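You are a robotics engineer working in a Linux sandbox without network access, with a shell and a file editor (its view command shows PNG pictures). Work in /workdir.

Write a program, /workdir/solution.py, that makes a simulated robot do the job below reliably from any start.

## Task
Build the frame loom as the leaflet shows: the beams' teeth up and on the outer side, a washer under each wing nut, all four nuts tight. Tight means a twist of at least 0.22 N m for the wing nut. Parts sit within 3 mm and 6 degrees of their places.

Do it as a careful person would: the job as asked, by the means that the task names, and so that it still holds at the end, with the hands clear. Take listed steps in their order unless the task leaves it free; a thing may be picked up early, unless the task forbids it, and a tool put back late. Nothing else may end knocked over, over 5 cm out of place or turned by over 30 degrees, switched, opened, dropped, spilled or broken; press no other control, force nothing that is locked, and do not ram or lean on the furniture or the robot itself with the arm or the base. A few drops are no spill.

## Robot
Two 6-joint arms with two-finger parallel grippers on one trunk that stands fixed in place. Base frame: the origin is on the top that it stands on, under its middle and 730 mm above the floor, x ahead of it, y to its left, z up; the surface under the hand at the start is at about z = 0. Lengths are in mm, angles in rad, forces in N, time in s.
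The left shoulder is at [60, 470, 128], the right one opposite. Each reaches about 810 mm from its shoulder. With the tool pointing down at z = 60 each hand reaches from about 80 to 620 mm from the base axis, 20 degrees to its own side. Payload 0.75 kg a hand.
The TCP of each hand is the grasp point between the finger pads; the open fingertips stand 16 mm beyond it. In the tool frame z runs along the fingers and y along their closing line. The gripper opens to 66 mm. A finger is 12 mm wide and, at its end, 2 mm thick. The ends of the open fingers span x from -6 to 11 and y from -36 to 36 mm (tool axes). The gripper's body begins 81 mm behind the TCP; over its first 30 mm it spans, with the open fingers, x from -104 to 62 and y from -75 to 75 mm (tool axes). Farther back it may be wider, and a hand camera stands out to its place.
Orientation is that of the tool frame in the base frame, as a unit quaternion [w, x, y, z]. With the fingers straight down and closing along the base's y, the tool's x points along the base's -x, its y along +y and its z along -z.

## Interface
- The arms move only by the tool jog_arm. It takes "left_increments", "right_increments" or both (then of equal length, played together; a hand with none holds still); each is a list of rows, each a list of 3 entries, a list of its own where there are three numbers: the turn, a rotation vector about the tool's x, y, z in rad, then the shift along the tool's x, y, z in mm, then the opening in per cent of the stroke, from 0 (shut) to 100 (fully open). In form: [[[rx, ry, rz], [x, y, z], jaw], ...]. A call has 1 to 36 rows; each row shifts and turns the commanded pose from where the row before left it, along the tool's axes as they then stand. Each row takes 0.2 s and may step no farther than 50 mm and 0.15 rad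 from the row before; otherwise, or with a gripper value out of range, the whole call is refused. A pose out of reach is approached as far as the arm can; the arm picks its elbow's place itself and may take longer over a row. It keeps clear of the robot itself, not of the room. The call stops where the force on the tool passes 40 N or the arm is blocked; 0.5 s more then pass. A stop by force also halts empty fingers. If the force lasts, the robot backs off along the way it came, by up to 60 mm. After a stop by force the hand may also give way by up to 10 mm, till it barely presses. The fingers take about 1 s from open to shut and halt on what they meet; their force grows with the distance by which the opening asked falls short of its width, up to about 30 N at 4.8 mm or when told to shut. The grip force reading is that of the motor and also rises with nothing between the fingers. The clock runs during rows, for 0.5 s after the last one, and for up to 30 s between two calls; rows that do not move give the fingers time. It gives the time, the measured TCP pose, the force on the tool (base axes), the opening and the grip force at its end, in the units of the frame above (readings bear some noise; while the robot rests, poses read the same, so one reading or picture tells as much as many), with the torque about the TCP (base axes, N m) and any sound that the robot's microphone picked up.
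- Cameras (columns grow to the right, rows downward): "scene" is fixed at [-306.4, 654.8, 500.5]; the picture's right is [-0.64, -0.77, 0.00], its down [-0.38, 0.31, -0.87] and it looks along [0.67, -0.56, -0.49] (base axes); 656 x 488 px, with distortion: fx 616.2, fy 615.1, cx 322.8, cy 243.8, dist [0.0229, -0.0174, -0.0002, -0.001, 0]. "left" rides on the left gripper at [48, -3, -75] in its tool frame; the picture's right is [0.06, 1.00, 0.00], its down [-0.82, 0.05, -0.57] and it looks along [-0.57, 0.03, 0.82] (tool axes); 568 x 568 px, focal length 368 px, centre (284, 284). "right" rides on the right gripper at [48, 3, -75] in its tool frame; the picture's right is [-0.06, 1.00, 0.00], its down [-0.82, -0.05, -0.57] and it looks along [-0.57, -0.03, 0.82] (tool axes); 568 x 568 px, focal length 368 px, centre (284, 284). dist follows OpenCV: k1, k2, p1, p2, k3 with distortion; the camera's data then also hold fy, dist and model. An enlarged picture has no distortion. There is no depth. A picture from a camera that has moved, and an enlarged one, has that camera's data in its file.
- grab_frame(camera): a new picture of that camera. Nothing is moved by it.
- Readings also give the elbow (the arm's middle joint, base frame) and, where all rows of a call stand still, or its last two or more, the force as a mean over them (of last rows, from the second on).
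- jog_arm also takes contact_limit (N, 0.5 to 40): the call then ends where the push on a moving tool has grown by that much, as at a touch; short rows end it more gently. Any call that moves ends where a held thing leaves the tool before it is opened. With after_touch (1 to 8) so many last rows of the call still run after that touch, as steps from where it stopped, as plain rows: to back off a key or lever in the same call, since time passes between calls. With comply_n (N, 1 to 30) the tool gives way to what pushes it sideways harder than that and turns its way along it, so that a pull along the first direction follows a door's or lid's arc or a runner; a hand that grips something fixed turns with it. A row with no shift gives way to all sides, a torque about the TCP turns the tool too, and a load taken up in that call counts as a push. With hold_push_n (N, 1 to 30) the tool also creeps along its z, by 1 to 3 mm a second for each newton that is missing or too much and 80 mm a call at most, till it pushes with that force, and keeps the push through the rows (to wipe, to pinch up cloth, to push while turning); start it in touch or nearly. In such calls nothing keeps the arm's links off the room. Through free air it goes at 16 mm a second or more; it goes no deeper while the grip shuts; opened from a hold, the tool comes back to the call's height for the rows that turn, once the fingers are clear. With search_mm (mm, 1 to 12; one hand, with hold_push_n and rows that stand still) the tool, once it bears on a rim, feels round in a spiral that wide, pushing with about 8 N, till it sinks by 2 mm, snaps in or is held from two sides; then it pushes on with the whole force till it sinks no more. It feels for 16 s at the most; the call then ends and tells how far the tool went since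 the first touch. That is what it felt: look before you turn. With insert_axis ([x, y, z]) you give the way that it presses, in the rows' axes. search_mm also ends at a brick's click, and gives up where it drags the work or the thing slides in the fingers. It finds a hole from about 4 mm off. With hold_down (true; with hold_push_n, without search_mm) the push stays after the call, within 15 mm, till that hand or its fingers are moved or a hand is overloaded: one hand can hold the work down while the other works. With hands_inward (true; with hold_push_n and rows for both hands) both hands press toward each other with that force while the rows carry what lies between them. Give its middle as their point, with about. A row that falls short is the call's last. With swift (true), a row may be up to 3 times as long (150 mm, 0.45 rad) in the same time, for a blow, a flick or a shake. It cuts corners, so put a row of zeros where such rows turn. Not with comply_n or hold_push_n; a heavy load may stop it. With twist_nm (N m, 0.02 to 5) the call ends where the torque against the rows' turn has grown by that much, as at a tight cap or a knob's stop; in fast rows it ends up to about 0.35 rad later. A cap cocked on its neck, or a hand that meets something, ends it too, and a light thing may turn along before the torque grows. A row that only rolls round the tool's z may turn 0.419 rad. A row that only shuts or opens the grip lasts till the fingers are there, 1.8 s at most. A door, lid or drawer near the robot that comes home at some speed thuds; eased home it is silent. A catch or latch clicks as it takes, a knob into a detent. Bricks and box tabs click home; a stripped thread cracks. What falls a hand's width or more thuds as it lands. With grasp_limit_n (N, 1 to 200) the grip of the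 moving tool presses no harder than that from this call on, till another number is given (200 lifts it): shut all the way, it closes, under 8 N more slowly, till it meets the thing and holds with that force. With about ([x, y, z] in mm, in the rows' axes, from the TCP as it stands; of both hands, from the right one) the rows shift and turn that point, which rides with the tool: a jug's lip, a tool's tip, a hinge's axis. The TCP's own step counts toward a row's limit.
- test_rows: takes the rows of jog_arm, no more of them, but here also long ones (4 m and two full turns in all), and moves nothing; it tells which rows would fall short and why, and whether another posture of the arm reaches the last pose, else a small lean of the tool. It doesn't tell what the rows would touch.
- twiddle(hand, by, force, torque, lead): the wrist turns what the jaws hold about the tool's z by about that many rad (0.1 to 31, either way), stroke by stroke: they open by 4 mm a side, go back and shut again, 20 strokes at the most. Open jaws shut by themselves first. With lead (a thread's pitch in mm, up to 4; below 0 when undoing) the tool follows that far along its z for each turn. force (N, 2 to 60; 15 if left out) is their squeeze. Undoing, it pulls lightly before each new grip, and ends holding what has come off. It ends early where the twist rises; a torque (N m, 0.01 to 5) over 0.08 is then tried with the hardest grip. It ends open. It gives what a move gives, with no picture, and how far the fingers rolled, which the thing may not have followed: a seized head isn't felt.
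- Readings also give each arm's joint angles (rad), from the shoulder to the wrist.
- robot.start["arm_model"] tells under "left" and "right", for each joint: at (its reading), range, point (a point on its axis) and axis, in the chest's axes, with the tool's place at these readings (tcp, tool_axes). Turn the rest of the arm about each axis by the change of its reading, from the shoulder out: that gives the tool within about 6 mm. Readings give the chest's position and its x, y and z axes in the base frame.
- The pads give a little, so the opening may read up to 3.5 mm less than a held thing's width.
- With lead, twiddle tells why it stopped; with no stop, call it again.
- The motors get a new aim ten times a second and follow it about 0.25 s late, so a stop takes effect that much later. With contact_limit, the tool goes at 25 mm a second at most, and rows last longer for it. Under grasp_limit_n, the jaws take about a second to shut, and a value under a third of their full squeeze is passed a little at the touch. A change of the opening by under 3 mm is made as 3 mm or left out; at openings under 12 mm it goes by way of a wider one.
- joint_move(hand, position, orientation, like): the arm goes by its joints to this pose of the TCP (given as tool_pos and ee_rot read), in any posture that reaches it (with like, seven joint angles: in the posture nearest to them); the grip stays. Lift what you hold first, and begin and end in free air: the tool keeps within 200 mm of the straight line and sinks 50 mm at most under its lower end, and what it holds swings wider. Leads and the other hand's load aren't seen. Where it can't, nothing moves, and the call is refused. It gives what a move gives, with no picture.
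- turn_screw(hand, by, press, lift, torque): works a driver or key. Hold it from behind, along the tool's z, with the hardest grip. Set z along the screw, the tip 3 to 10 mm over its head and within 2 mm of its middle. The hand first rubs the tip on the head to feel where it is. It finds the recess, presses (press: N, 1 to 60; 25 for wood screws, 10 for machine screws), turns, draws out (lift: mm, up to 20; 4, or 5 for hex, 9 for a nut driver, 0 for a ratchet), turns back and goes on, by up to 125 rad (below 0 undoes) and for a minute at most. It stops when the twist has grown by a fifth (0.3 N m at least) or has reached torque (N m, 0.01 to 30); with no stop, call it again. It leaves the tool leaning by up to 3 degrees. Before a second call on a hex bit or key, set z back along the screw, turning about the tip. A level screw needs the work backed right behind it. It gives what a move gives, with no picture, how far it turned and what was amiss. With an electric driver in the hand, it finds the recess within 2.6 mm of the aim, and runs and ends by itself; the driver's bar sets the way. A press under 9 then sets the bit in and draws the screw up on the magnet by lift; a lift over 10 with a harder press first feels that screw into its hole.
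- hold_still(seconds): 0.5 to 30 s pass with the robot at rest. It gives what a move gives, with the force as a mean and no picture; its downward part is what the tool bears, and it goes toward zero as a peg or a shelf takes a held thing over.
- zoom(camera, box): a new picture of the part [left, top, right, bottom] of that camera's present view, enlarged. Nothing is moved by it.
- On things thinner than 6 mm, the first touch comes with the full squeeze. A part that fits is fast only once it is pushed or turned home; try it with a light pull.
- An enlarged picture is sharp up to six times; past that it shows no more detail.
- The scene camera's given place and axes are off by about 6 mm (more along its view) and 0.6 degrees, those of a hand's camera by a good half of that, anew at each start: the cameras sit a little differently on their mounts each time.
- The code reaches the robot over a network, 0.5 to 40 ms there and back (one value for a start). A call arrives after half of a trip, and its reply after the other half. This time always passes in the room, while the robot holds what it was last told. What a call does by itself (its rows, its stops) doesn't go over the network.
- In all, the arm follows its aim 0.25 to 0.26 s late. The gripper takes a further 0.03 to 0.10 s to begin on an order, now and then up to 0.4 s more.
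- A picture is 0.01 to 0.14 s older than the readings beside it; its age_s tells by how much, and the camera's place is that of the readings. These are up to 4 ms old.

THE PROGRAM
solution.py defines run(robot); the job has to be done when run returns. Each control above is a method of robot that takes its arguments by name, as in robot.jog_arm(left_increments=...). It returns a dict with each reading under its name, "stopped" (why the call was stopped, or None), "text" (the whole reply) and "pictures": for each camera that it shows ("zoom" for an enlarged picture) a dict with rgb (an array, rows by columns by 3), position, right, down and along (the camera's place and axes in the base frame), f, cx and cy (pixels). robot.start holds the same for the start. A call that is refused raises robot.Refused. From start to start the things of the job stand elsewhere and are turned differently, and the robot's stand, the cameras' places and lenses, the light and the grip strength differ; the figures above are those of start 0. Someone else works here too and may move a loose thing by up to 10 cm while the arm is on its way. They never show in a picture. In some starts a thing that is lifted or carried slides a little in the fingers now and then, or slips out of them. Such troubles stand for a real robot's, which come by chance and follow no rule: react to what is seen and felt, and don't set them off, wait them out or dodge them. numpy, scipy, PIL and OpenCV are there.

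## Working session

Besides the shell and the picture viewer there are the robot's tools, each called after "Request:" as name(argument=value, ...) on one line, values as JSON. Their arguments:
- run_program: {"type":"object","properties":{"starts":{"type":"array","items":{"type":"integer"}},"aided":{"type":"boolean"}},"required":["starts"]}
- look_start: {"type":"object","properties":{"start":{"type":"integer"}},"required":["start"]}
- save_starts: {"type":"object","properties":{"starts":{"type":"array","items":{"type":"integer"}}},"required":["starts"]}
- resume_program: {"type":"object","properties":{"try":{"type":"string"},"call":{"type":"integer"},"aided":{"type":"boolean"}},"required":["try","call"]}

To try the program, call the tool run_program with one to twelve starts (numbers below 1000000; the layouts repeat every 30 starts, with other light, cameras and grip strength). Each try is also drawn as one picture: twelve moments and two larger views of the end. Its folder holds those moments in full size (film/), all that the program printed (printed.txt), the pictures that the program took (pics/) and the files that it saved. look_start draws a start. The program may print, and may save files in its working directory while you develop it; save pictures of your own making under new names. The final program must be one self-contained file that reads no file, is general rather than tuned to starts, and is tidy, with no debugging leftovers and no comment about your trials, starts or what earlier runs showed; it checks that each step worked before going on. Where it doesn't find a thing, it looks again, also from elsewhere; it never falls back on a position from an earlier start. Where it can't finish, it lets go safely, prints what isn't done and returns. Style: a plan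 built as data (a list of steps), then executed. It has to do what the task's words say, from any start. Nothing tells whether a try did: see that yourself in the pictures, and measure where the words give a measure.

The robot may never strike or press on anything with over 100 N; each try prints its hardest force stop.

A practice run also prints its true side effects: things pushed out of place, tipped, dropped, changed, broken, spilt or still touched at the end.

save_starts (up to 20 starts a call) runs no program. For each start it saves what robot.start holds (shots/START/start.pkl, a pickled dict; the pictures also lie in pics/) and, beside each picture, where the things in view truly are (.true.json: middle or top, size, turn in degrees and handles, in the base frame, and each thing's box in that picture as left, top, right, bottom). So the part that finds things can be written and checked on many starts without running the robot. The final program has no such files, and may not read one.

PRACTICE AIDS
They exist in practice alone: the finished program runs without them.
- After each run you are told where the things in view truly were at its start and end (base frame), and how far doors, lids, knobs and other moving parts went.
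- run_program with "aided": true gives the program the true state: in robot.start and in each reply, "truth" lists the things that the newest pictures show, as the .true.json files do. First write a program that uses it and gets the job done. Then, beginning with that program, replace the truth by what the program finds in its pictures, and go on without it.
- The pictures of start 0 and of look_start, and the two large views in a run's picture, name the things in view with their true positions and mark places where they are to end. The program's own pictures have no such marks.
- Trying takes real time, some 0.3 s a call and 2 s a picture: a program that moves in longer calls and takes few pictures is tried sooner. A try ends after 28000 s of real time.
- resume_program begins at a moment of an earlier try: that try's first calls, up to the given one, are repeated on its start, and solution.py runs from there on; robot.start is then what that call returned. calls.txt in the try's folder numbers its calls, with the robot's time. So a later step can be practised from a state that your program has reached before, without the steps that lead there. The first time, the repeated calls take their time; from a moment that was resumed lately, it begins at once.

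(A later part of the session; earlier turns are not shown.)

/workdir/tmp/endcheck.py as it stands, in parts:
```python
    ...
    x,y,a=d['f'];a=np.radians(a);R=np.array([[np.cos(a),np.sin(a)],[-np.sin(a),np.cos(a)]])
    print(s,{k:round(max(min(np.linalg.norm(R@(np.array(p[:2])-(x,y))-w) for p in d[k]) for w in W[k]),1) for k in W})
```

Request:
run_program(starts=[171,172,173,174,175,176,207,209,210,218,225,228])

```text
start 171: the program ran to its end; ended at 1800 s after 1351 calls; force stops 0; side effects: none; picture: runs/056_start171/film.png
truly, at the start (base frame, mm): loom frame middle [395.0, 104.0, 23.0], turned -90.0 degrees; warp beam middle [332.0, 307.0, 12.0], turned -86.0 degrees; warp beam middle [526.0, 363.0, 12.0], turned -91.0 degrees; washer middle [320.0, -108.0, 17.0], turned 78.0 degrees; washer middle [363.0, -117.0, 17.0], turned 78.0 degrees; washer middle [406.0, -126.0, 17.0], turned 78.0 degrees; washer middle [449.0, -135.0, 17.0], turned 78.0 degrees; heddle block middle [377.0, -284.0, 20.0], turned 7.0 degrees; heddle block middle [126.0, -145.0, 20.0], turned -90.0 degrees; heddle bar middle [389.0, 424.0, 12.0], turned -81.0 degrees; lease stick middle [162.0, 56.0, 5.0], turned -61.0 degrees; wing nut middle [254.0, -108.0, 7.0], turned -99.0 degrees; wing nut middle [209.0, -83.0, 7.0], turned 150.0 degrees; wing nut middle [507.0, -268.0, 7.0], turned -115.0 degrees; wing nut middle [552.0, -154.0, 7.0], turned -115.0 degrees; parts board middle [378.0, -153.0, 8.0], turned -102.0 degrees
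truly, at the end (base frame, mm): loom frame middle [327.0, 198.0, 23.0], turned -108.0 degrees; warp beam middle [369.0, 321.0, 31.0], turned 71.0 degrees; warp beam middle [286.0, 75.0, 31.0], turned -108.0 degrees; washer middle [288.0, 349.0, 37.0], turned 12.0 degrees; washer middle [448.0, 295.0, 37.0], turned -49.0 degrees; washer middle [205.0, 102.0, 37.0], turned 138.0 degrees; washer middle [366.0, 49.0, 37.0], turned -13.0 degrees; heddle block middle [400.0, 148.0, 40.0], turned -108.0 degrees; heddle block middle [238.0, 202.0, 40.0], turned -109.0 degrees; heddle bar middle [319.0, 175.0, 52.0], turned -108.0 degrees; lease stick middle [346.0, 255.0, 25.0], turned -109.0 degrees; wing nut middle [288.0, 349.0, 46.0], turned 162.0 degrees; wing nut middle [366.0, 48.0, 47.0], turned 47.0 degrees; wing nut middle [205.0, 102.0, 47.0], turned -163.0 degrees; wing nut middle [449.0, 295.0, 46.0], turned 71.0 degrees; kit box left lid wing middle [260.0, -546.0, 2.0], turned to 0.0 degrees (shut 90.0, open 0.0)
truly, parts that move: kit box lid flap turns from 90 (shut) to 0 (open) degrees: 0 at the start, 0 to 0 on the way, 0 at the end; kit box left lid wing turns from 90 (shut) to 0 (open) degrees: 0 at the start, 0 to 0 on the way, 0 at the end; kit box lid turns from 90 (shut) to 0 (open) degrees: 0 at the start, 0 to 0 on the way, 0 at the end
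wing nut 1: the way leads out of reach
wing nut 1: the frame turns with the nut
wing nut 4: the wing nut does not lie as it seemed to
heddle block 1: the heddle block is not where it was
The loom is built.

start 172: the program ran to its end; ended at 1739 s after 1327 calls; force stops 0; side effects: none; picture: runs/056_start172/film.png
truly, at the start (base frame, mm): loom frame middle [378.0, 88.0, 23.0], turned -84.0 degrees; warp beam middle [360.0, 301.0, 12.0], turned -92.0 degrees; warp beam middle [371.0, 372.0, 12.0], turned -91.0 degrees; washer middle [344.0, -128.0, 17.0], turned 90.0 degrees; washer middle [388.0, -128.0, 17.0], turned 90.0 degrees; washer middle [432.0, -128.0, 17.0], turned 90.0 degrees; washer middle [476.0, -128.0, 17.0], turned 90.0 degrees; heddle block middle [114.0, 22.0, 20.0], turned 138.0 degrees; heddle block middle [253.0, -277.0, 20.0], turned -115.0 degrees; heddle bar middle [361.0, 460.0, 12.0], turned -105.0 degrees; lease stick middle [148.0, 224.0, 5.0], turned -35.0 degrees; wing nut middle [239.0, 72.0, 7.0], turned 90.0 degrees; wing nut middle [453.0, -269.0, 7.0], turned -155.0 degrees; wing nut middle [303.0, -142.0, 7.0], turned -3.0 degrees; wing nut middle [354.0, -222.0, 15.0], turned -122.0 degrees; parts board middle [410.0, -160.0, 8.0], turned -90.0 degrees
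truly, at the end (base frame, mm): loom frame middle [287.0, 176.0, 23.0], turned -111.0 degrees; warp beam middle [334.0, 298.0, 31.0], turned 69.0 degrees; warp beam middle [241.0, 54.0, 31.0], turned -111.0 degrees; washer middle [320.0, 25.0, 37.0], turned -21.0 degrees; heddle block middle [199.0, 183.0, 40.0], turned -111.0 degrees; heddle block middle [358.0, 122.0, 40.0], turned -111.0 degrees; heddle bar middle [278.0, 153.0, 52.0], turned -111.0 degrees; lease stick middle [308.0, 232.0, 25.0], turned 69.0 degrees; wing nut middle [254.0, 328.0, 46.0], turned 158.0 degrees; wing nut middle [161.0, 85.0, 46.0], turned -165.0 degrees; wing nut middle [320.0, 24.0, 47.0], turned -137.0 degrees; wing nut middle [413.0, 267.0, 47.0], turned 73.0 degrees; kit box left lid wing middle [259.0, -546.0, 2.0], turned to 0.0 degrees (shut 90.0, open 0.0); kit box lid flap middle [370.0, -458.0, 2.0], turned to 0.0 degrees (shut 90.0, open 0.0); kit box lid middle [370.0, -549.0, 2.0], turned to 0.0 degrees (shut 90.0, open 0.0); kit box left back ear middle [249.0, -646.0, 2.0], turned to 0.0 degrees (shut 90.0, open 0.0)
truly, parts that move: kit box left lid wing turns from 90 (shut) to 0 (open) degrees: 0 at the start, 0 to 0 on the way, 0 at the end; kit box lid flap turns from 90 (shut) to 0 (open) degrees: 0 at the start, 0 to 0 on the way, 0 at the end; kit box lid turns from 90 (shut) to 0 (open) degrees: 0 at the start, 0 to 0 on the way, 0 at the end; kit box back wall turns from 90 (shut) to 0 (open) degrees: -0 at the start, -0 to -0 on the way, -0 at the end; kit box right lid wing turns from 90 (shut) to 0 (open) degrees: 0 at the start, 0 to 0 on the way, 0 at the end; kit box left back ear turns from 90 (shut) to 0 (open) degrees: 0 at the start, 0 to 0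 on the way, 0 at the end
wing nut 1: stopped in row 2 (right hand): the held thing left the tool; the commanded pose is now the measured one
The loom is built.

start 173: the program ran to its end; ended at 1665 s after 1255 calls; force stops 0; side effects: none; picture: runs/056_start173/film.png
truly, at the start (base frame, mm): loom frame middle [354.0, 160.0, 23.0], turned -97.0 degrees; warp beam middle [348.0, 359.0, 12.0], turned -90.0 degrees; warp beam middle [493.0, 514.0, 12.0], turned 85.0 degrees; washer middle [285.0, -62.0, 17.0], turned 89.0 degrees; washer middle [329.0, -62.0, 17.0], turned 89.0 degrees; washer middle [373.0, -63.0, 17.0], turned 89.0 degrees; washer middle [417.0, -64.0, 17.0], turned 89.0 degrees; heddle block middle [189.0, -138.0, 20.0], turned 24.0 degrees; heddle block middle [246.0, -196.0, 20.0], turned -16.0 degrees; heddle bar middle [340.0, 439.0, 12.0], turned -102.0 degrees; lease stick middle [123.0, 254.0, 5.0], turned 141.0 degrees; wing nut middle [115.0, 97.0, 7.0], turned 180.0 degrees; wing nut middle [171.0, -39.0, 7.0], turned -60.0 degrees; wing nut middle [366.0, -173.0, 7.0], turned 78.0 degrees; wing nut middle [467.0, -105.0, 7.0], turned 59.0 degrees; parts board middle [351.0, -95.0, 8.0], turned -91.0 degrees
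truly, at the end (base frame, mm): loom frame middle [315.0, 192.0, 23.0], turned -96.0 degrees; warp beam middle [330.0, 321.0, 31.0], turned 84.0 degrees; warp beam middle [301.0, 63.0, 31.0], turned -96.0 degrees; washer middle [245.0, 330.0, 37.0], turned 24.0 degrees; washer middle [217.0, 72.0, 37.0], turned 144.0 degrees; washer middle [384.0, 53.0, 37.0], turned 175.0 degrees; heddle block middle [228.0, 177.0, 40.0], turned 83.0 degrees; heddle block middle [397.0, 158.0, 40.0], turned 84.0 degrees; heddle bar middle [310.0, 168.0, 52.0], turned -96.0 degrees; lease stick middle [322.0, 251.0, 25.0], turned -97.0 degrees; wing nut middle [245.0, 331.0, 47.0], turned -34.0 degrees; wing nut middle [414.0, 311.0, 46.0], turned 53.0 degrees; wing nut middle [385.0, 53.0, 47.0], turned -154.0 degrees; wing nut middle [216.0, 72.0, 47.0], turned -155.0 degrees; kit box left lid wing middle [209.0, -496.0, 2.0], turned to 0.0 degrees (shut 90.0, open 0.0); kit box lid middle [320.0, -499.0, 2.0], turned to 0.0 degrees (shut 90.0, open 0.0)
truly, parts that move: kit box left lid wing turns from 90 (shut) to 0 (open) degrees: 0 at the start, 0 to 0 on the way, 0 at the end; kit box lid flap turns from 90 (shut) to 0 (open) degrees: 0 at the start, 0 to 0 on the way, 0 at the end; kit box right lid wing turns from 90 (shut) to 0 (open) degrees: 0 at the start, 0 to 0 on the way, 0 at the end; kit box back wall turns from 90 (shut) to 0 (open) degrees: -0 at the start, -0 to -0 on the way, -0 at the end; kit box lid turns from 90 (shut) to 0 (open) degrees: 0 at the start, 0 to 0 on the way, 0 at the end
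The loom is built.

start 174: the program ran to its end; ended at 1984 s after 1457 calls; force stops 0; side effects: none; picture: runs/056_start174/film.png
truly, at the start (base frame, mm): loom frame middle [402.0, 106.0, 23.0], turned -86.0 degrees; warp beam middle [393.0, 319.0, 12.0], turned -90.0 degrees; warp beam middle [440.0, 373.0, 12.0], turned -94.0 degrees; washer middle [370.0, -122.0, 17.0], turned 87.0 degrees; washer middle [414.0, -125.0, 17.0], turned 87.0 degrees; washer middle [457.0, -127.0, 17.0], turned 87.0 degrees; washer middle [501.0, -129.0, 17.0], turned 87.0 degrees; heddle block middle [275.0, -264.0, 20.0], turned -53.0 degrees; heddle block middle [122.0, -117.0, 20.0], turned 84.0 degrees; heddle bar middle [406.0, 447.0, 12.0], turned -80.0 degrees; lease stick middle [184.0, 60.0, 5.0], turned -170.0 degrees; wing nut middle [381.0, -80.0, 7.0], turned -155.0 degrees; wing nut middle [202.0, -103.0, 7.0], turned 112.0 degrees; wing nut middle [243.0, -125.0, 7.0], turned -95.0 degrees; wing nut middle [263.0, 15.0, 7.0], turned -78.0 degrees; parts board middle [434.0, -158.0, 8.0], turned -93.0 degrees
truly, at the end (base frame, mm): loom frame middle [323.0, 202.0, 23.0], turned -101.0 degrees; warp beam middle [346.0, 330.0, 31.0], turned 79.0 degrees; warp beam middle [299.0, 74.0, 31.0], turned -101.0 degrees; washer middle [264.0, 346.0, 37.0], turned 174.0 degrees; washer middle [217.0, 90.0, 37.0], turned -67.0 degrees; washer middle [383.0, 59.0, 37.0], turned -6.0 degrees; heddle block middle [403.0, 162.0, 40.0], turned 80.0 degrees; heddle block middle [235.0, 193.0, 40.0], turned -100.0 degrees; heddle bar middle [319.0, 178.0, 52.0], turned -100.0 degrees; lease stick middle [334.0, 261.0, 25.0], turned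 -101.0 degrees; wing nut middle [383.0, 59.0, 46.0], turned 50.0 degrees; wing nut middle [431.0, 314.0, 46.0], turned -133.0 degrees; wing nut middle [216.0, 90.0, 47.0], turned 23.0 degrees; wing nut middle [263.0, 346.0, 46.0], turned 140.0 degrees; kit box left lid wing middle [259.0, -546.0, 2.0], turned to 0.0 degrees (shut 90.0, open 0.0); kit box lid flap middle [370.0, -458.0, 2.0], turned to 0.0 degrees (shut 90.0, open 0.0)
truly, parts that move: kit box lid flap turns from 90 (shut) to 0 (open) degrees: 0 at the start, 0 to 0 on the way, 0 at the end; kit box lid turns from 90 (shut) to 0 (open) degrees: 0 at the start, 0 to 0 on the way, 0 at the end; kit box left lid wing turns from 90 (shut) to 0 (open) degrees: 0 at the start, 0 to 0 on the way, 0 at the end
frame within reach: the way leads out of reach
second warp beam: stopped in row 2 (left hand): the held thing left the tool; the commanded pose is now the measured one
wing nut 1: there is no room to take the wing nut
wing nut 1: the wing nut is not where it was
wing nut 4: stopped in row 1 (right hand): the held thing left the tool; the commanded pose is now the measured one
wing nut 4: the fingers missed the wing nut on its bolt
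The loom is built.

start 175: the program ran to its end; ended at 1805 s after 1410 calls; force stops 0; side effects: none; picture: runs/056_start175/film.png
truly, at the start (base frame, mm): loom frame middle [406.0, 71.0, 23.0], turned -90.0 degrees; warp beam middle [357.0, 290.0, 12.0], turned -91.0 degrees; warp beam middle [474.0, 362.0, 12.0], turned -95.0 degrees; washer middle [300.0, -141.0, 17.0], turned 89.0 degrees; washer middle [344.0, -141.0, 17.0], turned 89.0 degrees; washer middle [388.0, -142.0, 17.0], turned 89.0 degrees; washer middle [432.0, -143.0, 17.0], turned 89.0 degrees; heddle block middle [261.0, 118.0, 20.0], turned -64.0 degrees; heddle block middle [103.0, -120.0, 20.0], turned -68.0 degrees; heddle bar middle [347.0, 433.0, 12.0], turned -83.0 degrees; lease stick middle [166.0, 109.0, 5.0], turned 166.0 degrees; wing nut middle [282.0, -250.0, 7.0], turned 151.0 degrees; wing nut middle [522.0, -197.0, 7.0], turned 93.0 degrees; wing nut middle [237.0, 48.0, 7.0], turned -163.0 degrees; wing nut middle [397.0, -215.0, 15.0], turned 94.0 degrees; parts board middle [366.0, -174.0, 8.0], turned -91.0 degrees
truly, at the end (base frame, mm): loom frame middle [306.0, 187.0, 23.0], turned -104.0 degrees; warp beam middle [338.0, 313.0, 31.0], turned 76.0 degrees; warp beam middle [275.0, 60.0, 31.0], turned -104.0 degrees; washer middle [357.0, 40.0, 37.0], turned -79.0 degrees; washer middle [192.0, 82.0, 37.0], turned -159.0 degrees; washer middle [256.0, 333.0, 37.0], turned -96.0 degrees; washer middle [419.0, 292.0, 37.0], turned -5.0 degrees; heddle block middle [217.0, 183.0, 40.0], turned -104.0 degrees; heddle block middle [382.0, 141.0, 40.0], turned 76.0 degrees; heddle bar middle [299.0, 162.0, 52.0], turned -104.0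 degrees; lease stick middle [320.0, 245.0, 25.0], turned -104.0 degrees; wing nut middle [192.0, 81.0, 46.0], turned -161.0 degrees; wing nut middle [357.0, 40.0, 46.0], turned -136.0 degrees; wing nut middle [255.0, 333.0, 46.0], turned -18.0 degrees; wing nut middle [420.0, 292.0, 46.0], turned 76.0 degrees; kit box left lid wing middle [259.0, -546.0, 2.0], turned to 0.0 degrees (shut 90.0, open 0.0)
truly, parts that move: kit box lid flap turns from 90 (shut) to 0 (open) degrees: 0 at the start, 0 to 0 on the way, 0 at the end; kit box left lid wing turns from 90 (shut) to 0 (open) degrees: 0 at the start, 0 to 0 on the way, 0 at the end; kit box lid turns from 90 (shut) to 0 (open) degrees: 0 at the start, 0 to 0 on the way, 0 at the end
washer 1: the way leads out of reach
washer 1: the way leads out of reach
washer 1: the way leads out of reach
washer 1: the way leads out of reach
washer 1: the washer is not where it was
washer 2: stopped in row 14 (left hand): the held thing left the tool; the commanded pose is now the measured one
wing nut 1: stopped in row 2 (right hand): the held thing left the tool; the commanded pose is now the measured one
wing nut 1: the wing nut does not lie as it seemed to
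wing nut 4: stopped in row 2 (right hand): the held thing left the tool; the commanded pose is now the measured one
heddle block 2: stopped in row 9 (right hand): the held thing left the tool; the commanded pose is now the measured one
The loom is built.

start 176: the program ran to its end; ended at 7495 s after 4104 calls; force stops 0; side effects: none; picture: runs/056_start176/film.png
truly, at the start (base frame, mm): loom frame middle [401.0, 131.0, 23.0], turned -87.0 degrees; warp beam middle [352.0, 366.0, 12.0], turned 86.0 degrees; warp beam middle [408.0, 424.0, 12.0], turned -88.0 degrees; washer middle [339.0, -78.0, 17.0], turned 88.0 degrees; washer middle [383.0, -80.0, 17.0], turned 88.0 degrees; washer middle [427.0, -82.0, 17.0], turned 88.0 degrees; washer middle [471.0, -84.0, 17.0], turned 88.0 degrees; heddle block middle [211.0, -124.0, 20.0], turned 132.0 degrees; heddle block middle [131.0, 65.0, 20.0], turned -13.0 degrees; heddle bar middle [442.0, 538.0, 12.0], turned 89.0 degrees; lease stick middle [183.0, 331.0, 5.0], turned 157.0 degrees; wing nut middle [215.0, 157.0, 7.0], turned 138.0 degrees; wing nut middle [441.0, -141.0, 15.0], turned 171.0 degrees; wing nut middle [444.0, -212.0, 7.0], turned 166.0 degrees; wing nut middle [245.0, -49.0, 7.0], turned 21.0 degrees; parts board middle [404.0, -113.0, 8.0], turned -92.0 degrees
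truly, at the end (base frame, mm): loom frame middle [352.0, 228.0, 23.0], turned -100.0 degrees; warp beam middle [373.0, 357.0, 31.0], turned 80.0 degrees; warp beam middle [329.0, 100.0, 31.0], turned -100.0 degrees; washer middle [290.0, 371.0, 37.0], turned 21.0 degrees; washer middle [246.0, 114.0, 37.0], turned 140.0 degrees; washer middle [414.0, 86.0, 37.0], turned -77.0 degrees; heddle block middle [431.0, 189.0, 40.0], turned -100.0 degrees; heddle block middle [263.0, 218.0, 40.0], turned -100.0 degrees; heddle bar middle [346.0, 204.0, 52.0], turned 80.0 degrees; lease stick middle [361.0, 287.0, 25.0], turned -100.0 degrees; wing nut middle [290.0, 371.0, 46.0], turned 170.0 degrees; wing nut middle [413.0, 86.0, 47.0], turned -126.0 degrees; wing nut middle [246.0, 114.0, 47.0], turned 23.0 degrees; wing nut middle [457.0, 342.0, 47.0], turned -98.0 degrees; kit box left lid wing middle [259.0, -496.0, 2.0], turned to 0.0 degrees (shut 90.0, open 0.0); kit box lid middle [370.0, -499.0, 2.0], turned to 0.0 degrees (shut 90.0, open 0.0)
truly, parts that move: kit box left lid wing turns from 90 (shut) to 0 (open) degrees: 0 at the start, 0 to 0 on the way, 0 at the end; kit box right lid wing turns from 90 (shut) to 0 (open) degrees: 0 at the start, 0 to 0 on the way, 0 at the end; kit box lid flap turns from 90 (shut) to 0 (open) degrees: 0 at the start, 0 to 0 on the way, 0 at the end; kit box lid turns from 90 (shut) to 0 (open) degrees: 0 at the start, 0 to 0 on the way, 0 at the end; kit box back wall turns from 90 (shut) to 0 (open) degrees: -0 at the start, -0 to -0 on the way, -0 at the end
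wing nut 1: the wing nut is not where it was
wing nut 3: the wing nut is not where it was
wing nut 3: the wing nut does not lie as it seemed to
wing nut 3: the wing nut is not where it was
wing nut 3: no wing nut can be taken
wing nut 3: no wing nut can be taken
wing nut 3: no wing nut can be taken
wing nut 3: no wing nut can be taken
wing nut 3: no wing nut can be taken
wing nut 3: no wing nut can be taken
wing nut 3: no wing nut can be taken
wing nut 3: no wing nut can be taken
wing nut 3: no wing nut can be taken
wing nut 3: no wing nut can be taken
wing nut 3: no wing nut can be taken
wing nut 3: no wing nut can be taken
wing nut 3: no wing nut can be taken
wing nut 3: no wing nut can be taken
wing nut 3: no wing nut can be taken
wing nut 3: no wing nut can be taken
wing nut 3: the wing nut does not lie as it seemed to
wing nut 3: the wing nut is not where it was
wing nut 3: no wing nut can be taken
wing nut 4: no wing nut can be taken
wing nut 4: no wing nut can be taken
wing nut 4: no wing nut can be taken
wing nut 4: no wing nut can be taken
wing nut 4: no wing nut can be taken
wing nut 4: no wing nut can be taken
wing nut 4: no wing nut can be taken
wing nut 4: the wing nut does not lie as it seemed to
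wing nut 4: the wing nut is not where it was
wing nut 4: the fingers missed the wing nut on its bolt
The loom is built.

start 207: the program ran to its end; ended at 1621 s after 1234 calls; force stops 0; side effects: none; picture: runs/056_start207/film.png
truly, at the start (base frame, mm): loom frame middle [405.0, 107.0, 23.0], turned -93.0 degrees; warp beam middle [381.0, 308.0, 12.0], turned -87.0 degrees; warp beam middle [416.0, 385.0, 12.0], turned -90.0 degrees; washer middle [352.0, -123.0, 17.0], turned 82.0 degrees; washer middle [395.0, -129.0, 17.0], turned 82.0 degrees; washer middle [439.0, -135.0, 17.0], turned 82.0 degrees; washer middle [482.0, -141.0, 17.0], turned 82.0 degrees; heddle block middle [206.0, 43.0, 20.0], turned 151.0 degrees; heddle block middle [269.0, -185.0, 20.0], turned -4.0 degrees; heddle bar middle [396.0, 480.0, 12.0], turned 69.0 degrees; lease stick middle [123.0, 131.0, 5.0], turned 110.0 degrees; wing nut middle [143.0, -99.0, 7.0], turned 27.0 degrees; wing nut middle [204.0, -24.0, 7.0], turned -51.0 degrees; wing nut middle [420.0, -268.0, 7.0], turned 179.0 degrees; wing nut middle [283.0, -87.0, 7.0], turned 158.0 degrees; parts board middle [413.0, -164.0, 8.0], turned -98.0 degrees
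truly, at the end (base frame, mm): loom frame middle [333.0, 218.0, 23.0], turned -96.0 degrees; warp beam middle [347.0, 347.0, 31.0], turned 84.0 degrees; warp beam middle [320.0, 89.0, 31.0], turned -96.0 degrees; washer middle [404.0, 80.0, 37.0], turned -4.0 degrees; heddle block middle [246.0, 201.0, 40.0], turned -96.0 degrees; heddle block middle [416.0, 184.0, 40.0], turned 84.0 degrees; heddle bar middle [332.0, 192.0, 52.0], turned 84.0 degrees; lease stick middle [340.0, 277.0, 25.0], turned -96.0 degrees; wing nut middle [235.0, 97.0, 47.0], turned 30.0 degrees; wing nut middle [263.0, 356.0, 46.0], turned -40.0 degrees; wing nut middle [404.0, 80.0, 47.0], turned -124.0 degrees; kit box left lid wing middle [260.0, -546.0, 2.0], turned to 0.0 degrees (shut 90.0, open 0.0); kit box lid flap middle [370.0, -458.0, 2.0], turned to 0.0 degrees (shut 90.0, open 0.0); kit box lid middle [370.0, -549.0, 2.0], turned to 0.0 degrees (shut 90.0, open 0.0); kit box left back ear middle [249.0, -646.0, 2.0], turned to 0.0 degrees (shut 90.0, open 0.0); kit box back wall middle [370.0, -645.0, 2.0], turned to -0.0 degrees (shut 90.0, open 0.0)
truly, parts that move: kit box left lid wing turns from 90 (shut) to 0 (open) degrees: 0 at the start, 0 to 0 on the way, 0 at the end; kit box lid flap turns from 90 (shut) to 0 (open) degrees: 0 at the start, 0 to 0 on the way, 0 at the end; kit box lid turns from 90 (shut) to 0 (open) degrees: 0 at the start, 0 to 0 on the way, 0 at the end; kit box left back ear turns from 90 (shut) to 0 (open) degrees: 0 at the start, 0 to 0 on the way, 0 at the end; kit box back wall turns from 90 (shut) to 0 (open) degrees: -0 at the start, -0 to -0 on the way, -0 at the end
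The loom is built.

start 209: the program ran to its end; ended at 2316 s after 1830 calls; force stops 0; side effects: none; picture: runs/056_start209/film.png
truly, at the start (base frame, mm): loom frame middle [382.0, 93.0, 23.0], turned -95.0 degrees; warp beam middle [390.0, 290.0, 12.0], turned -88.0 degrees; warp beam middle [379.0, 483.0, 12.0], turned -84.0 degrees; washer middle [296.0, -143.0, 17.0], turned 101.0 degrees; washer middle [339.0, -134.0, 17.0], turned 101.0 degrees; washer middle [382.0, -126.0, 17.0], turned 101.0 degrees; washer middle [425.0, -117.0, 17.0], turned 101.0 degrees; heddle block middle [89.0, 57.0, 20.0], turned 166.0 degrees; heddle block middle [184.0, -157.0, 20.0], turned -61.0 degrees; heddle bar middle [390.0, 355.0, 12.0], turned 95.0 degrees; lease stick middle [130.0, 182.0, 5.0], turned -107.0 degrees; wing nut middle [223.0, 57.0, 7.0], turned 135.0 degrees; wing nut middle [438.0, -284.0, 7.0], turned 72.0 degrees; wing nut middle [573.0, -179.0, 7.0], turned 18.0 degrees; wing nut middle [232.0, -18.0, 7.0], turned -107.0 degrees; parts board middle [367.0, -161.0, 8.0], turned -79.0 degrees
truly, at the end (base frame, mm): loom frame middle [337.0, 235.0, 23.0], turned -106.0 degrees; warp beam middle [372.0, 361.0, 31.0], turned 74.0 degrees; warp beam middle [301.0, 111.0, 31.0], turned -106.0 degrees; washer middle [290.0, 384.0, 37.0], turned 15.0 degrees; washer middle [453.0, 338.0, 37.0], turned -46.0 degrees; washer middle [220.0, 133.0, 37.0], turned 170.0 degrees; washer middle [383.0, 88.0, 37.0], turned -4.0 degrees; heddle block middle [248.0, 234.0, 40.0], turned -106.0 degrees; heddle block middle [412.0, 189.0, 40.0], turned 74.0 degrees; heddle bar middle [329.0, 212.0, 52.0], turned 75.0 degrees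; lease stick middle [353.0, 293.0, 25.0], turned -106.0 degrees; wing nut middle [290.0, 384.0, 46.0], turned -17.0 degrees; wing nut middle [383.0, 87.0, 47.0], turned -132.0 degrees; wing nut middle [220.0, 133.0, 46.0], turned 10.0 degrees; wing nut middle [453.0, 338.0, 46.0], turned -105.0 degrees; kit box left lid wing middle [259.0, -546.0, 2.0], turned to 0.0 degrees (shut 90.0, open 0.0)
truly, parts that move: kit box left lid wing turns from 90 (shut) to 0 (open) degrees: 0 at the start, 0 to 0 on the way, 0 at the end; kit box lid flap turns from 90 (shut) to 0 (open) degrees: 0 at the start, 0 to 0 on the way, 0 at the end; kit box lid turns from 90 (shut) to 0 (open) degrees: 0 at the start, 0 to 0 on the way, 0 at the end
wing nut 1: the frame is not where it was
wing nut 1: the frame is not where it was
wing nut 1: the frame is not where it was
wing nut 2: the wing nut is not where it was
wing nut 3: the frame is not where it was
wing nut 3: the frame is not where it was
wing nut 3: the frame is not where it was
wing nut 3: the frame is not where it was
wing nut 3: the frame is not where it was
wing nut 3: the frame is not where it was
wing nut 3: the frame is not where it was
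wing nut 3: the frame is not where it was
wing nut 3: the frame is not where it was
wing nut 3: the frame is not where it was
wing nut 3: the frame is not where it was
wing nut 3: the frame is not where it was
wing nut 3: the frame is not where it was
wing nut 3: the frame is not where it was
lease stick: the lease stick is not where it was
heddle bar: there is no room to take the heddle bar
The loom is built.

start 210: the program ran to its end; ended at 1649 s after 1229 calls; force stops 0; side effects: none; picture: runs/056_start210/film.png
truly, at the start (base frame, mm): loom frame middle [405.0, 100.0, 23.0], turned -92.0 degrees; warp beam middle [321.0, 314.0, 12.0], turned -90.0 degrees; warp beam middle [390.0, 371.0, 12.0], turned -90.0 degrees; washer middle [353.0, -146.0, 17.0], turned 94.0 degrees; washer middle [397.0, -143.0, 17.0], turned 94.0 degrees; washer middle [441.0, -141.0, 17.0], turned 94.0 degrees; washer middle [485.0, -138.0, 17.0], turned 94.0 degrees; heddle block middle [164.0, 61.0, 20.0], turned 94.0 degrees; heddle block middle [343.0, -306.0, 20.0], turned 170.0 degrees; heddle bar middle [331.0, 468.0, 12.0], turned 92.0 degrees; lease stick middle [141.0, 254.0, 5.0], turned -85.0 degrees; wing nut middle [204.0, -230.0, 7.0], turned 175.0 degrees; wing nut middle [549.0, -191.0, 7.0], turned -97.0 degrees; wing nut middle [275.0, -212.0, 7.0], turned 120.0 degrees; wing nut middle [249.0, 9.0, 7.0], turned 92.0 degrees; parts board middle [421.0, -174.0, 8.0], turned -86.0 degrees
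truly, at the end (base frame, mm): loom frame middle [353.0, 219.0, 23.0], turned -94.0 degrees; warp beam middle [361.0, 348.0, 31.0], turned 86.0 degrees; warp beam middle [344.0, 90.0, 31.0], turned -94.0 degrees; washer middle [429.0, 84.0, 37.0], turned -94.0 degrees; heddle block middle [266.0, 199.0, 40.0], turned 86.0 degrees; heddle block middle [436.0, 188.0, 40.0], turned -94.0 degrees; heddle bar middle [350.0, 194.0, 52.0], turned 86.0 degrees; lease stick middle [357.0, 279.0, 25.0], turned 86.0 degrees; wing nut middle [429.0, 83.0, 47.0], turned -122.0 degrees; wing nut middle [259.0, 95.0, 47.0], turned 27.0 degrees; wing nut middle [447.0, 343.0, 46.0], turned -127.0 degrees; wing nut middle [277.0, 354.0, 46.0], turned 144.0 degrees; kit box left lid wing middle [260.0, -546.0, 2.0], turned to 0.0 degrees (shut 90.0, open 0.0); kit box lid flap middle [370.0, -458.0, 2.0], turned to 0.0 degrees (shut 90.0, open 0.0); kit box lid middle [370.0, -549.0, 2.0], turned to 0.0 degrees (shut 90.0, open 0.0); kit box left back ear middle [249.0, -646.0, 2.0], turned to 0.0 degrees (shut 90.0, open 0.0)
truly, parts that move: kit box left lid wing turns from 90 (shut) to 0 (open) degrees: 0 at the start, 0 to 0 on the way, 0 at the end; kit box lid flap turns from 90 (shut) to 0 (open) degrees: 0 at the start, 0 to 0 on the way, 0 at the end; kit box lid turns from 90 (shut) to 0 (open) degrees: 0 at the start, 0 to 0 on the way, 0 at the end; kit box left back ear turns from 90 (shut) to 0 (open) degrees: 0 at the start, 0 to 0 on the way, 0 at the end
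wing nut 4: the wing nut does not lie as it seemed to
wing nut 4: the wing nut does not lie as it seemed to
wing nut 4: the fingers missed the wing nut on its bolt
The loom is built.

start 218: the program ran to its end; ended at 1835 s after 1348 calls; force stops 0; side effects: none; picture: runs/056_start218/film.png
truly, at the start (base frame, mm): loom frame middle [389.0, 99.0, 23.0], turned -92.0 degrees; warp beam middle [230.0, 287.0, 12.0], turned -4.0 degrees; warp beam middle [424.0, 396.0, 12.0], turned -99.0 degrees; washer middle [362.0, -108.0, 17.0], turned 80.0 degrees; washer middle [405.0, -115.0, 17.0], turned 80.0 degrees; washer middle [449.0, -122.0, 17.0], turned 80.0 degrees; washer middle [492.0, -130.0, 17.0], turned 80.0 degrees; heddle block middle [225.0, -83.0, 20.0], turned 129.0 degrees; heddle block middle [217.0, -245.0, 20.0], turned 178.0 degrees; heddle bar middle [426.0, 477.0, 12.0], turned 88.0 degrees; lease stick middle [124.0, 30.0, 5.0], turned 22.0 degrees; wing nut middle [298.0, -192.0, 7.0], turned 18.0 degrees; wing nut middle [402.0, -210.0, 15.0], turned 15.0 degrees; wing nut middle [490.0, -248.0, 7.0], turned 93.0 degrees; wing nut middle [557.0, -189.0, 7.0], turned 109.0 degrees; parts board middle [422.0, -150.0, 8.0], turned -100.0 degrees
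truly, at the end (base frame, mm): loom frame middle [317.0, 180.0, 23.0], turned -104.0 degrees; warp beam middle [347.0, 307.0, 31.0], turned 77.0 degrees; warp beam middle [286.0, 54.0, 31.0], turned -104.0 degrees; washer middle [265.0, 326.0, 37.0], turned 13.0 degrees; washer middle [429.0, 286.0, 37.0], turned -44.0 degrees; washer middle [204.0, 74.0, 37.0], turned -42.0 degrees; washer middle [369.0, 33.0, 37.0], turned -14.0 degrees; heddle block middle [228.0, 176.0, 40.0], turned -104.0 degrees; heddle block middle [394.0, 136.0, 40.0], turned -103.0 degrees; heddle bar middle [310.0, 156.0, 52.0], turned 76.0 degrees; lease stick middle [331.0, 238.0, 25.0], turned 76.0 degrees; wing nut middle [264.0, 326.0, 47.0], turned -14.0 degrees; wing nut middle [430.0, 286.0, 46.0], turned 77.0 degrees; wing nut middle [203.0, 74.0, 46.0], turned 17.0 degrees; wing nut middle [369.0, 34.0, 47.0], turned -120.0 degrees; kit box left lid wing middle [259.0, -546.0, 2.0], turned to 0.0 degrees (shut 90.0, open 0.0)
truly, parts that move: kit box lid flap turns from 90 (shut) to 0 (open) degrees: 0 at the start, 0 to 0 on the way, 0 at the end; kit box lid turns from 90 (shut) to 0 (open) degrees: 0 at the start, 0 to 0 on the way, 0 at the end; kit box left lid wing turns from 90 (shut) to 0 (open) degrees: 0 at the start, 0 to 0 on the way, 0 at the end
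wing nut 1: the wing nut does not lie as it seemed to
wing nut 2: the wing nut does not lie as it seemed to
wing nut 2: there is no room to take the wing nut
wing nut 3: the wing nut does not lie as it seemed to
wing nut 3: the wing nut is not where it was
wing nut 4: stopped in row 2 (right hand): the held thing left the tool; the commanded pose is now the measured one
The loom is built.

start 225: the program ran to its end; ended at 5890 s after 5657 calls; force stops 0; side effects: none; picture: runs/056_start225/film.png
truly, at the start (base frame, mm): loom frame middle [293.0, 152.0, 23.0], turned -84.0 degrees; warp beam middle [337.0, 359.0, 12.0], turned 86.0 degrees; warp beam middle [428.0, 421.0, 12.0], turned -86.0 degrees; washer middle [299.0, -84.0, 17.0], turned 98.0 degrees; washer middle [343.0, -78.0, 17.0], turned 98.0 degrees; washer middle [387.0, -72.0, 17.0], turned 98.0 degrees; washer middle [430.0, -66.0, 17.0], turned 98.0 degrees; heddle block middle [402.0, -230.0, 20.0], turned -152.0 degrees; heddle block middle [131.0, -214.0, 20.0], turned -164.0 degrees; heddle bar middle [406.0, 507.0, 12.0], turned -106.0 degrees; lease stick middle [65.0, 169.0, 5.0], turned 4.0 degrees; wing nut middle [278.0, -152.0, 7.0], turned -110.0 degrees; wing nut middle [463.0, -128.0, 9.0], turned -86.0 degrees; wing nut middle [153.0, -147.0, 7.0], turned 83.0 degrees; wing nut middle [401.0, -115.0, 15.0], turned 108.0 degrees; parts board middle [369.0, -107.0, 8.0], turned -82.0 degrees
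truly, at the end (base frame, mm): loom frame middle [272.0, 171.0, 23.0], turned -77.0 degrees; warp beam middle [244.0, 298.0, 31.0], turned 102.0 degrees; warp beam middle [300.0, 44.0, 31.0], turned -77.0 degrees; washer middle [161.0, 279.0, 37.0], turned -140.0 degrees; washer middle [326.0, 316.0, 37.0], turned 163.0 degrees; washer middle [383.0, 63.0, 37.0], turned -53.0 degrees; heddle block middle [361.0, 165.0, 40.0], turned 103.0 degrees; heddle block middle [195.0, 128.0, 40.0], turned -77.0 degrees; heddle bar middle [278.0, 146.0, 52.0], turned -78.0 degrees; lease stick middle [259.0, 230.0, 25.0], turned 102.0 degrees; wing nut middle [327.0, 317.0, 47.0], turned 166.0 degrees; wing nut middle [384.0, 63.0, 47.0], turned 45.0 degrees; wing nut middle [218.0, 26.0, 47.0], turned 16.0 degrees; wing nut middle [161.0, 279.0, 47.0], turned -42.0 degrees; kit box left lid wing middle [209.0, -496.0, 2.0], turned to 0.0 degrees (shut 90.0, open 0.0); kit box lid middle [320.0, -499.0, 2.0], turned to 0.0 degrees (shut 90.0, open 0.0)
truly, parts that move: kit box lid turns from 90 (shut) to 0 (open) degrees: 0 at the start, 0 to 0 on the way, 0 at the end; kit box left lid wing turns from 90 (shut) to 0 (open) degrees: 0 at the start, 0 to 0 on the way, 0 at the end; kit box lid flap turns from 90 (shut) to 0 (open) degrees: 0 at the start, 0 to 0 on the way, 0 at the end; kit box back wall turns from 90 (shut) to 0 (open) degrees: -0 at the start, -0 to -0 on the way, -0 at the end; kit box right lid wing turns from 90 (shut) to 0 (open) degrees: 0 at the start, 0 to 0 on the way, 0 at the end
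washer 4: the fingers missed the washer
washer 4: the washer is not where it was
washer 4: the washer is not where it was
washer 4: the washer is not where it was
washer 4: the washer is not where it was
washer 4: the washer is not where it was
washer 4: the washer is not where it was
washer 4: the washer is not where it was
washer 4: the fingers missed the washer
washer 4: the washer is not where it was
washer 4: no washer can be taken
washer 4: no washer can be taken
washer 4: no washer can be taken
washer 4: no washer can be taken
washer 4: no washer can be taken
washer 4: no washer can be taken
washer 4: no washer can be taken
washer 4: no washer can be taken
washer 4: the washer is not where it was
washer 4: the washer is not where it was
washer 4: no washer can be taken
washer 4: no washer can be taken
washer 4: the washer is not where it was
washer 4: the washer is not where it was
washer 4: there is no room to take the washer
wing nut 3: the wing nut does not lie as it seemed to
wing nut 4: the wing nut does not lie as it seemed to
The loom is built.

start 228: the program ran to its end; ended at 1757 s after 1293 calls; force stops 0; side effects: none; picture: runs/056_start228/film.png
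truly, at the start (base frame, mm): loom frame middle [397.0, 94.0, 23.0], turned -98.0 degrees; warp beam middle [343.0, 337.0, 12.0], turned -97.0 degrees; warp beam middle [490.0, 397.0, 12.0], turned 179.0 degrees; washer middle [277.0, -125.0, 17.0], turned 84.0 degrees; washer middle [321.0, -130.0, 17.0], turned 84.0 degrees; washer middle [365.0, -135.0, 17.0], turned 84.0 degrees; washer middle [409.0, -139.0, 17.0], turned 84.0 degrees; heddle block middle [163.0, -26.0, 20.0], turned -22.0 degrees; heddle block middle [228.0, 25.0, 20.0], turned -176.0 degrees; heddle bar middle [313.0, 472.0, 12.0], turned 75.0 degrees; lease stick middle [205.0, 189.0, 5.0], turned -4.0 degrees; wing nut middle [571.0, -198.0, 7.0], turned -62.0 degrees; wing nut middle [197.0, 93.0, 16.0], turned -140.0 degrees; wing nut middle [447.0, -288.0, 7.0], turned -35.0 degrees; wing nut middle [529.0, -274.0, 7.0], turned -30.0 degrees; parts board middle [339.0, -164.0, 8.0], turned -96.0 degrees
truly, at the end (base frame, mm): loom frame middle [358.0, 246.0, 23.0], turned -88.0 degrees; warp beam middle [352.0, 375.0, 31.0], turned 92.0 degrees; warp beam middle [362.0, 116.0, 31.0], turned -88.0 degrees; heddle block middle [443.0, 224.0, 40.0], turned -88.0 degrees; heddle block middle [274.0, 217.0, 40.0], turned -88.0 degrees; heddle bar middle [358.0, 220.0, 52.0], turned 92.0 degrees; lease stick middle [356.0, 305.0, 25.0], turned -88.0 degrees; wing nut middle [438.0, 379.0, 47.0], turned -132.0 degrees; wing nut middle [268.0, 373.0, 46.0], turned 149.0 degrees; wing nut middle [277.0, 113.0, 47.0], turned 35.0 degrees; wing nut middle [447.0, 119.0, 47.0], turned -115.0 degrees; kit box left lid wing middle [259.0, -546.0, 2.0], turned to 0.0 degrees (shut 90.0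, open 0.0); kit box lid flap middle [370.0, -458.0, 2.0], turned to 0.0 degrees (shut 90.0, open 0.0); kit box lid middle [370.0, -549.0, 2.0], turned to 0.0 degrees (shut 90.0, open 0.0); kit box left back ear middle [249.0, -646.0, 2.0], turned to 0.0 degrees (shut 90.0, open 0.0); kit box back wall middle [370.0, -645.0, 2.0], turned to -0.0 degrees (shut 90.0, open 0.0)
truly, parts that move: kit box lid flap turns from 90 (shut) to 0 (open) degrees: 0 at the start, 0 to 0 on the way, 0 at the end; kit box left lid wing turns from 90 (shut) to 0 (open) degrees: 0 at the start, 0 to 0 on the way, 0 at the end; kit box lid turns from 90 (shut) to 0 (open) degrees: 0 at the start, 0 to 0 on the way, 0 at the end; kit box left back ear turns from 90 (shut) to 0 (open) degrees: 0 at the start, 0 to 0 on the way, 0 at the end; kit box back wall turns from 90 (shut) to 0 (open) degrees: -0 at the start, -0 to -0 on the way, -0 at the end
wing nut 1: the wing nut does not lie as it seemed to
wing nut 4: the wing nut does not lie as it seemed to
wing nut 4: the wing nut is not where it was
lease stick: the lease stick is not where it was
The loom is built.
```

```bash
cd /workdir; python3 - <<'E'
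import numpy as np,re
src=open('tmp/endcheck.py').read()
tail=src[src.index('W=dict'):]
D={
171:dict(f=(327,198,-108.4),beam=[(369,321,31),(286,75,31)],block=[(400,148,40),(238,202,40)],bar=[(319,175,52)],stick=[(346,255,25)],nut=[(288,349,46),(366,48,47),(205,102,47),(449,295,46)]),
172:dict(f=(287,176,-111),beam=[(334,298,31),(241,54,31)],block=[(199,183,40),(358,122,40)],bar=[(278,153,52)],stick=[(308,232,25)],nut=[(254,328,46),(161,85,46),(320,24,47),(413,267,47)]),
173:dict(f=(315,192,-96.4),beam=[(330,321,31),(301,63,31)],block=[(228,177,40),(397,158,40)],bar=[(310,168,52)],stick=[(322,251,25)],nut=[(245,331,47),(414,311,46),(385,53,47),(216,72,47)]),
174:dict(f=(323,202,-100.6),beam=[(346,330,31),(299,74,31)],block=[(403,162,40),(235,193,40)],bar=[(319,178,52)],stick=[(334,261,25)],nut=[(383,59,46),(431,314,46),(216,90,47),(263,346,46)]),
175:dict(f=(306,187,-104),beam=[(338,313,31),(275,60,31)],block=[(217,183,40),(382,141,40)],bar=[(299,162,52)],stick=[(320,245,25)],nut=[(192,81,46),(357,40,46),(255,333,46),(420,292,46)]),
176:dict(f=(352,228,-100),beam=[(373,357,31),(329,100,31)],block=[(431,189,40),(263,218,40)],bar=[(346,204,52)],stick=[(361,287,25)],nut=[(290,371,46),(413,86,47),(246,114,47),(457,342,47)]),
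207:dict(f=(333,218,-96),beam=[(347,347,31),(320,89,31)],block=[(246,201,40),(416,184,40)],bar=[(332,192,52)],stick=[(340,277,25)],nut=[(235,97,47),(263,356,46),(404,80,47)]),
209:dict(f=(337,235,-106),beam=[(372,361,31),(301,111,31)],block=[(248,234,40),(412,189,40)],bar=[(329,212,52)],stick=[(353,293,25)],nut=[(290,384,46),(383,87,47),(220,133,46),(453,338,46)]),
210:dict(f=(353,219,-94),beam=[(361,348,31),(344,90,31)],block=[(266,199,40),(436,188,40)],bar=[(350,194,52)],stick=[(357,279,25)],nut=[(429,83,47),(259,95,47),(447,343,46),(277,354,46)]),
218:dict(f=(317,180,-103.6),beam=[(347,307,31),(286,54,31)],block=[(228,176,40),(394,136,40)],bar=[(310,156,52)],stick=[(331,238,25)],nut=[(264,326,47),(430,286,46),(203,74,46),(369,34,47)]),
225:dict(f=(272,171,-77.4),beam=[(244,298,31),(300,44,31)],block=[(361,165,40),(195,128,40)],bar=[(278,146,52)],stick=[(259,230,25)],nut=[(327,317,47),(384,63,47),(218,26,47),(161,279,47)]),
228:dict(f=(358,246,-88),beam=[(352,375,31),(362,116,31)],block=[(443,224,40),(274,217,40)],bar=[(358,220,52)],stick=[(356,305,25)],nut=[(438,379,47),(268,373,46),(277,113,47),(447,119,47)]),
}
exec(tail.replace('round(max','float(round(max').replace(',1) for k',',1)) for k'))
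import cv2,glob
ims=[]
for s in D:
    p=sorted(glob.glob('/workdir/runs/056_start%d/film/*.png'%s))[-1]
    im=cv2.imread(p);im=cv2.resize(im,(492,366));cv2.putText(im,str(s),(5,20),0,.7,(0,255,255),2);ims.append(im)
cv2.imwrite('/workdir/tmp/ends.jpg',np.vstack([np.hstack(ims[i:i+3]) for i in range(0,12,3)]))
E
for s in 176 209 225; do ls runs/056_start$s/pics | wc -l; ls runs/056_start$s/film | tr '\n' ' '; echo; done
```

```text
171 {'beam': 1.0, 'block': 1.0, 'bar': 0.7, 'stick': 0.1, 'nut': 1.0}
172 {'beam': 0.9, 'block': 0.6, 'bar': 0.3, 'stick': 0.5, 'nut': 0.3}
173 {'beam': 0.5, 'block': 0.4, 'bar': 2.4, 'stick': 0.7, 'nut': 0.7}
174 {'beam': 0.9, 'block': 1.1, 'bar': 0.8, 'stick': 0.0, 'nut': 0.7}
175 {'beam': 1.0, 'block': 1.3, 'bar': 1.2, 'stick': 0.6, 'nut': 0.7}
176 {'beam': 1.9, 'block': 1.0, 'bar': 1.8, 'stick': 1.4, 'nut': 1.5}
207 {'beam': 0.7, 'block': 1.1, 'bar': 2.0, 'stick': 1.0, 'nut': 169.0}
209 {'beam': 1.3, 'block': 1.5, 'bar': 1.5, 'stick': 0.6, 'nut': 2.1}
210 {'beam': 1.3, 'block': 1.1, 'bar': 1.3, 'stick': 0.2, 'nut': 0.7}
218 {'beam': 0.9, 'block': 0.6, 'bar': 1.2, 'stick': 0.3, 'nut': 1.0}
225 {'beam': 0.4, 'block': 0.6, 'bar': 0.8, 'stick': 0.5, 'nut': 0.8}
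228 {'beam': 1.7, 'block': 1.1, 'bar': 1.3, 'stick': 1.0, 'nut': 0.6}
2248
00_0s.png 01_117s.png 02_321s.png 03_753s.png 04_1148s.png 05_1770s.png 06_2688s.png 07_3304s.png 08_4062s.png 09_5005s.png 10_6159s.png 11_7495s.png 
634
00_0s.png 01_60s.png 02_118s.png 03_210s.png 04_332s.png 05_513s.png 06_833s.png 07_1025s.png 08_1263s.png 09_1557s.png 10_1916s.png 11_2316s.png 
6736
00_0s.png 01_117s.png 02_258s.png 03_602s.png 04_1037s.png 05_1429s.png 06_2178s.png 07_2827s.png 08_3486s.png 09_4288s.png 10_5021s.png 11_5890s.png 
```

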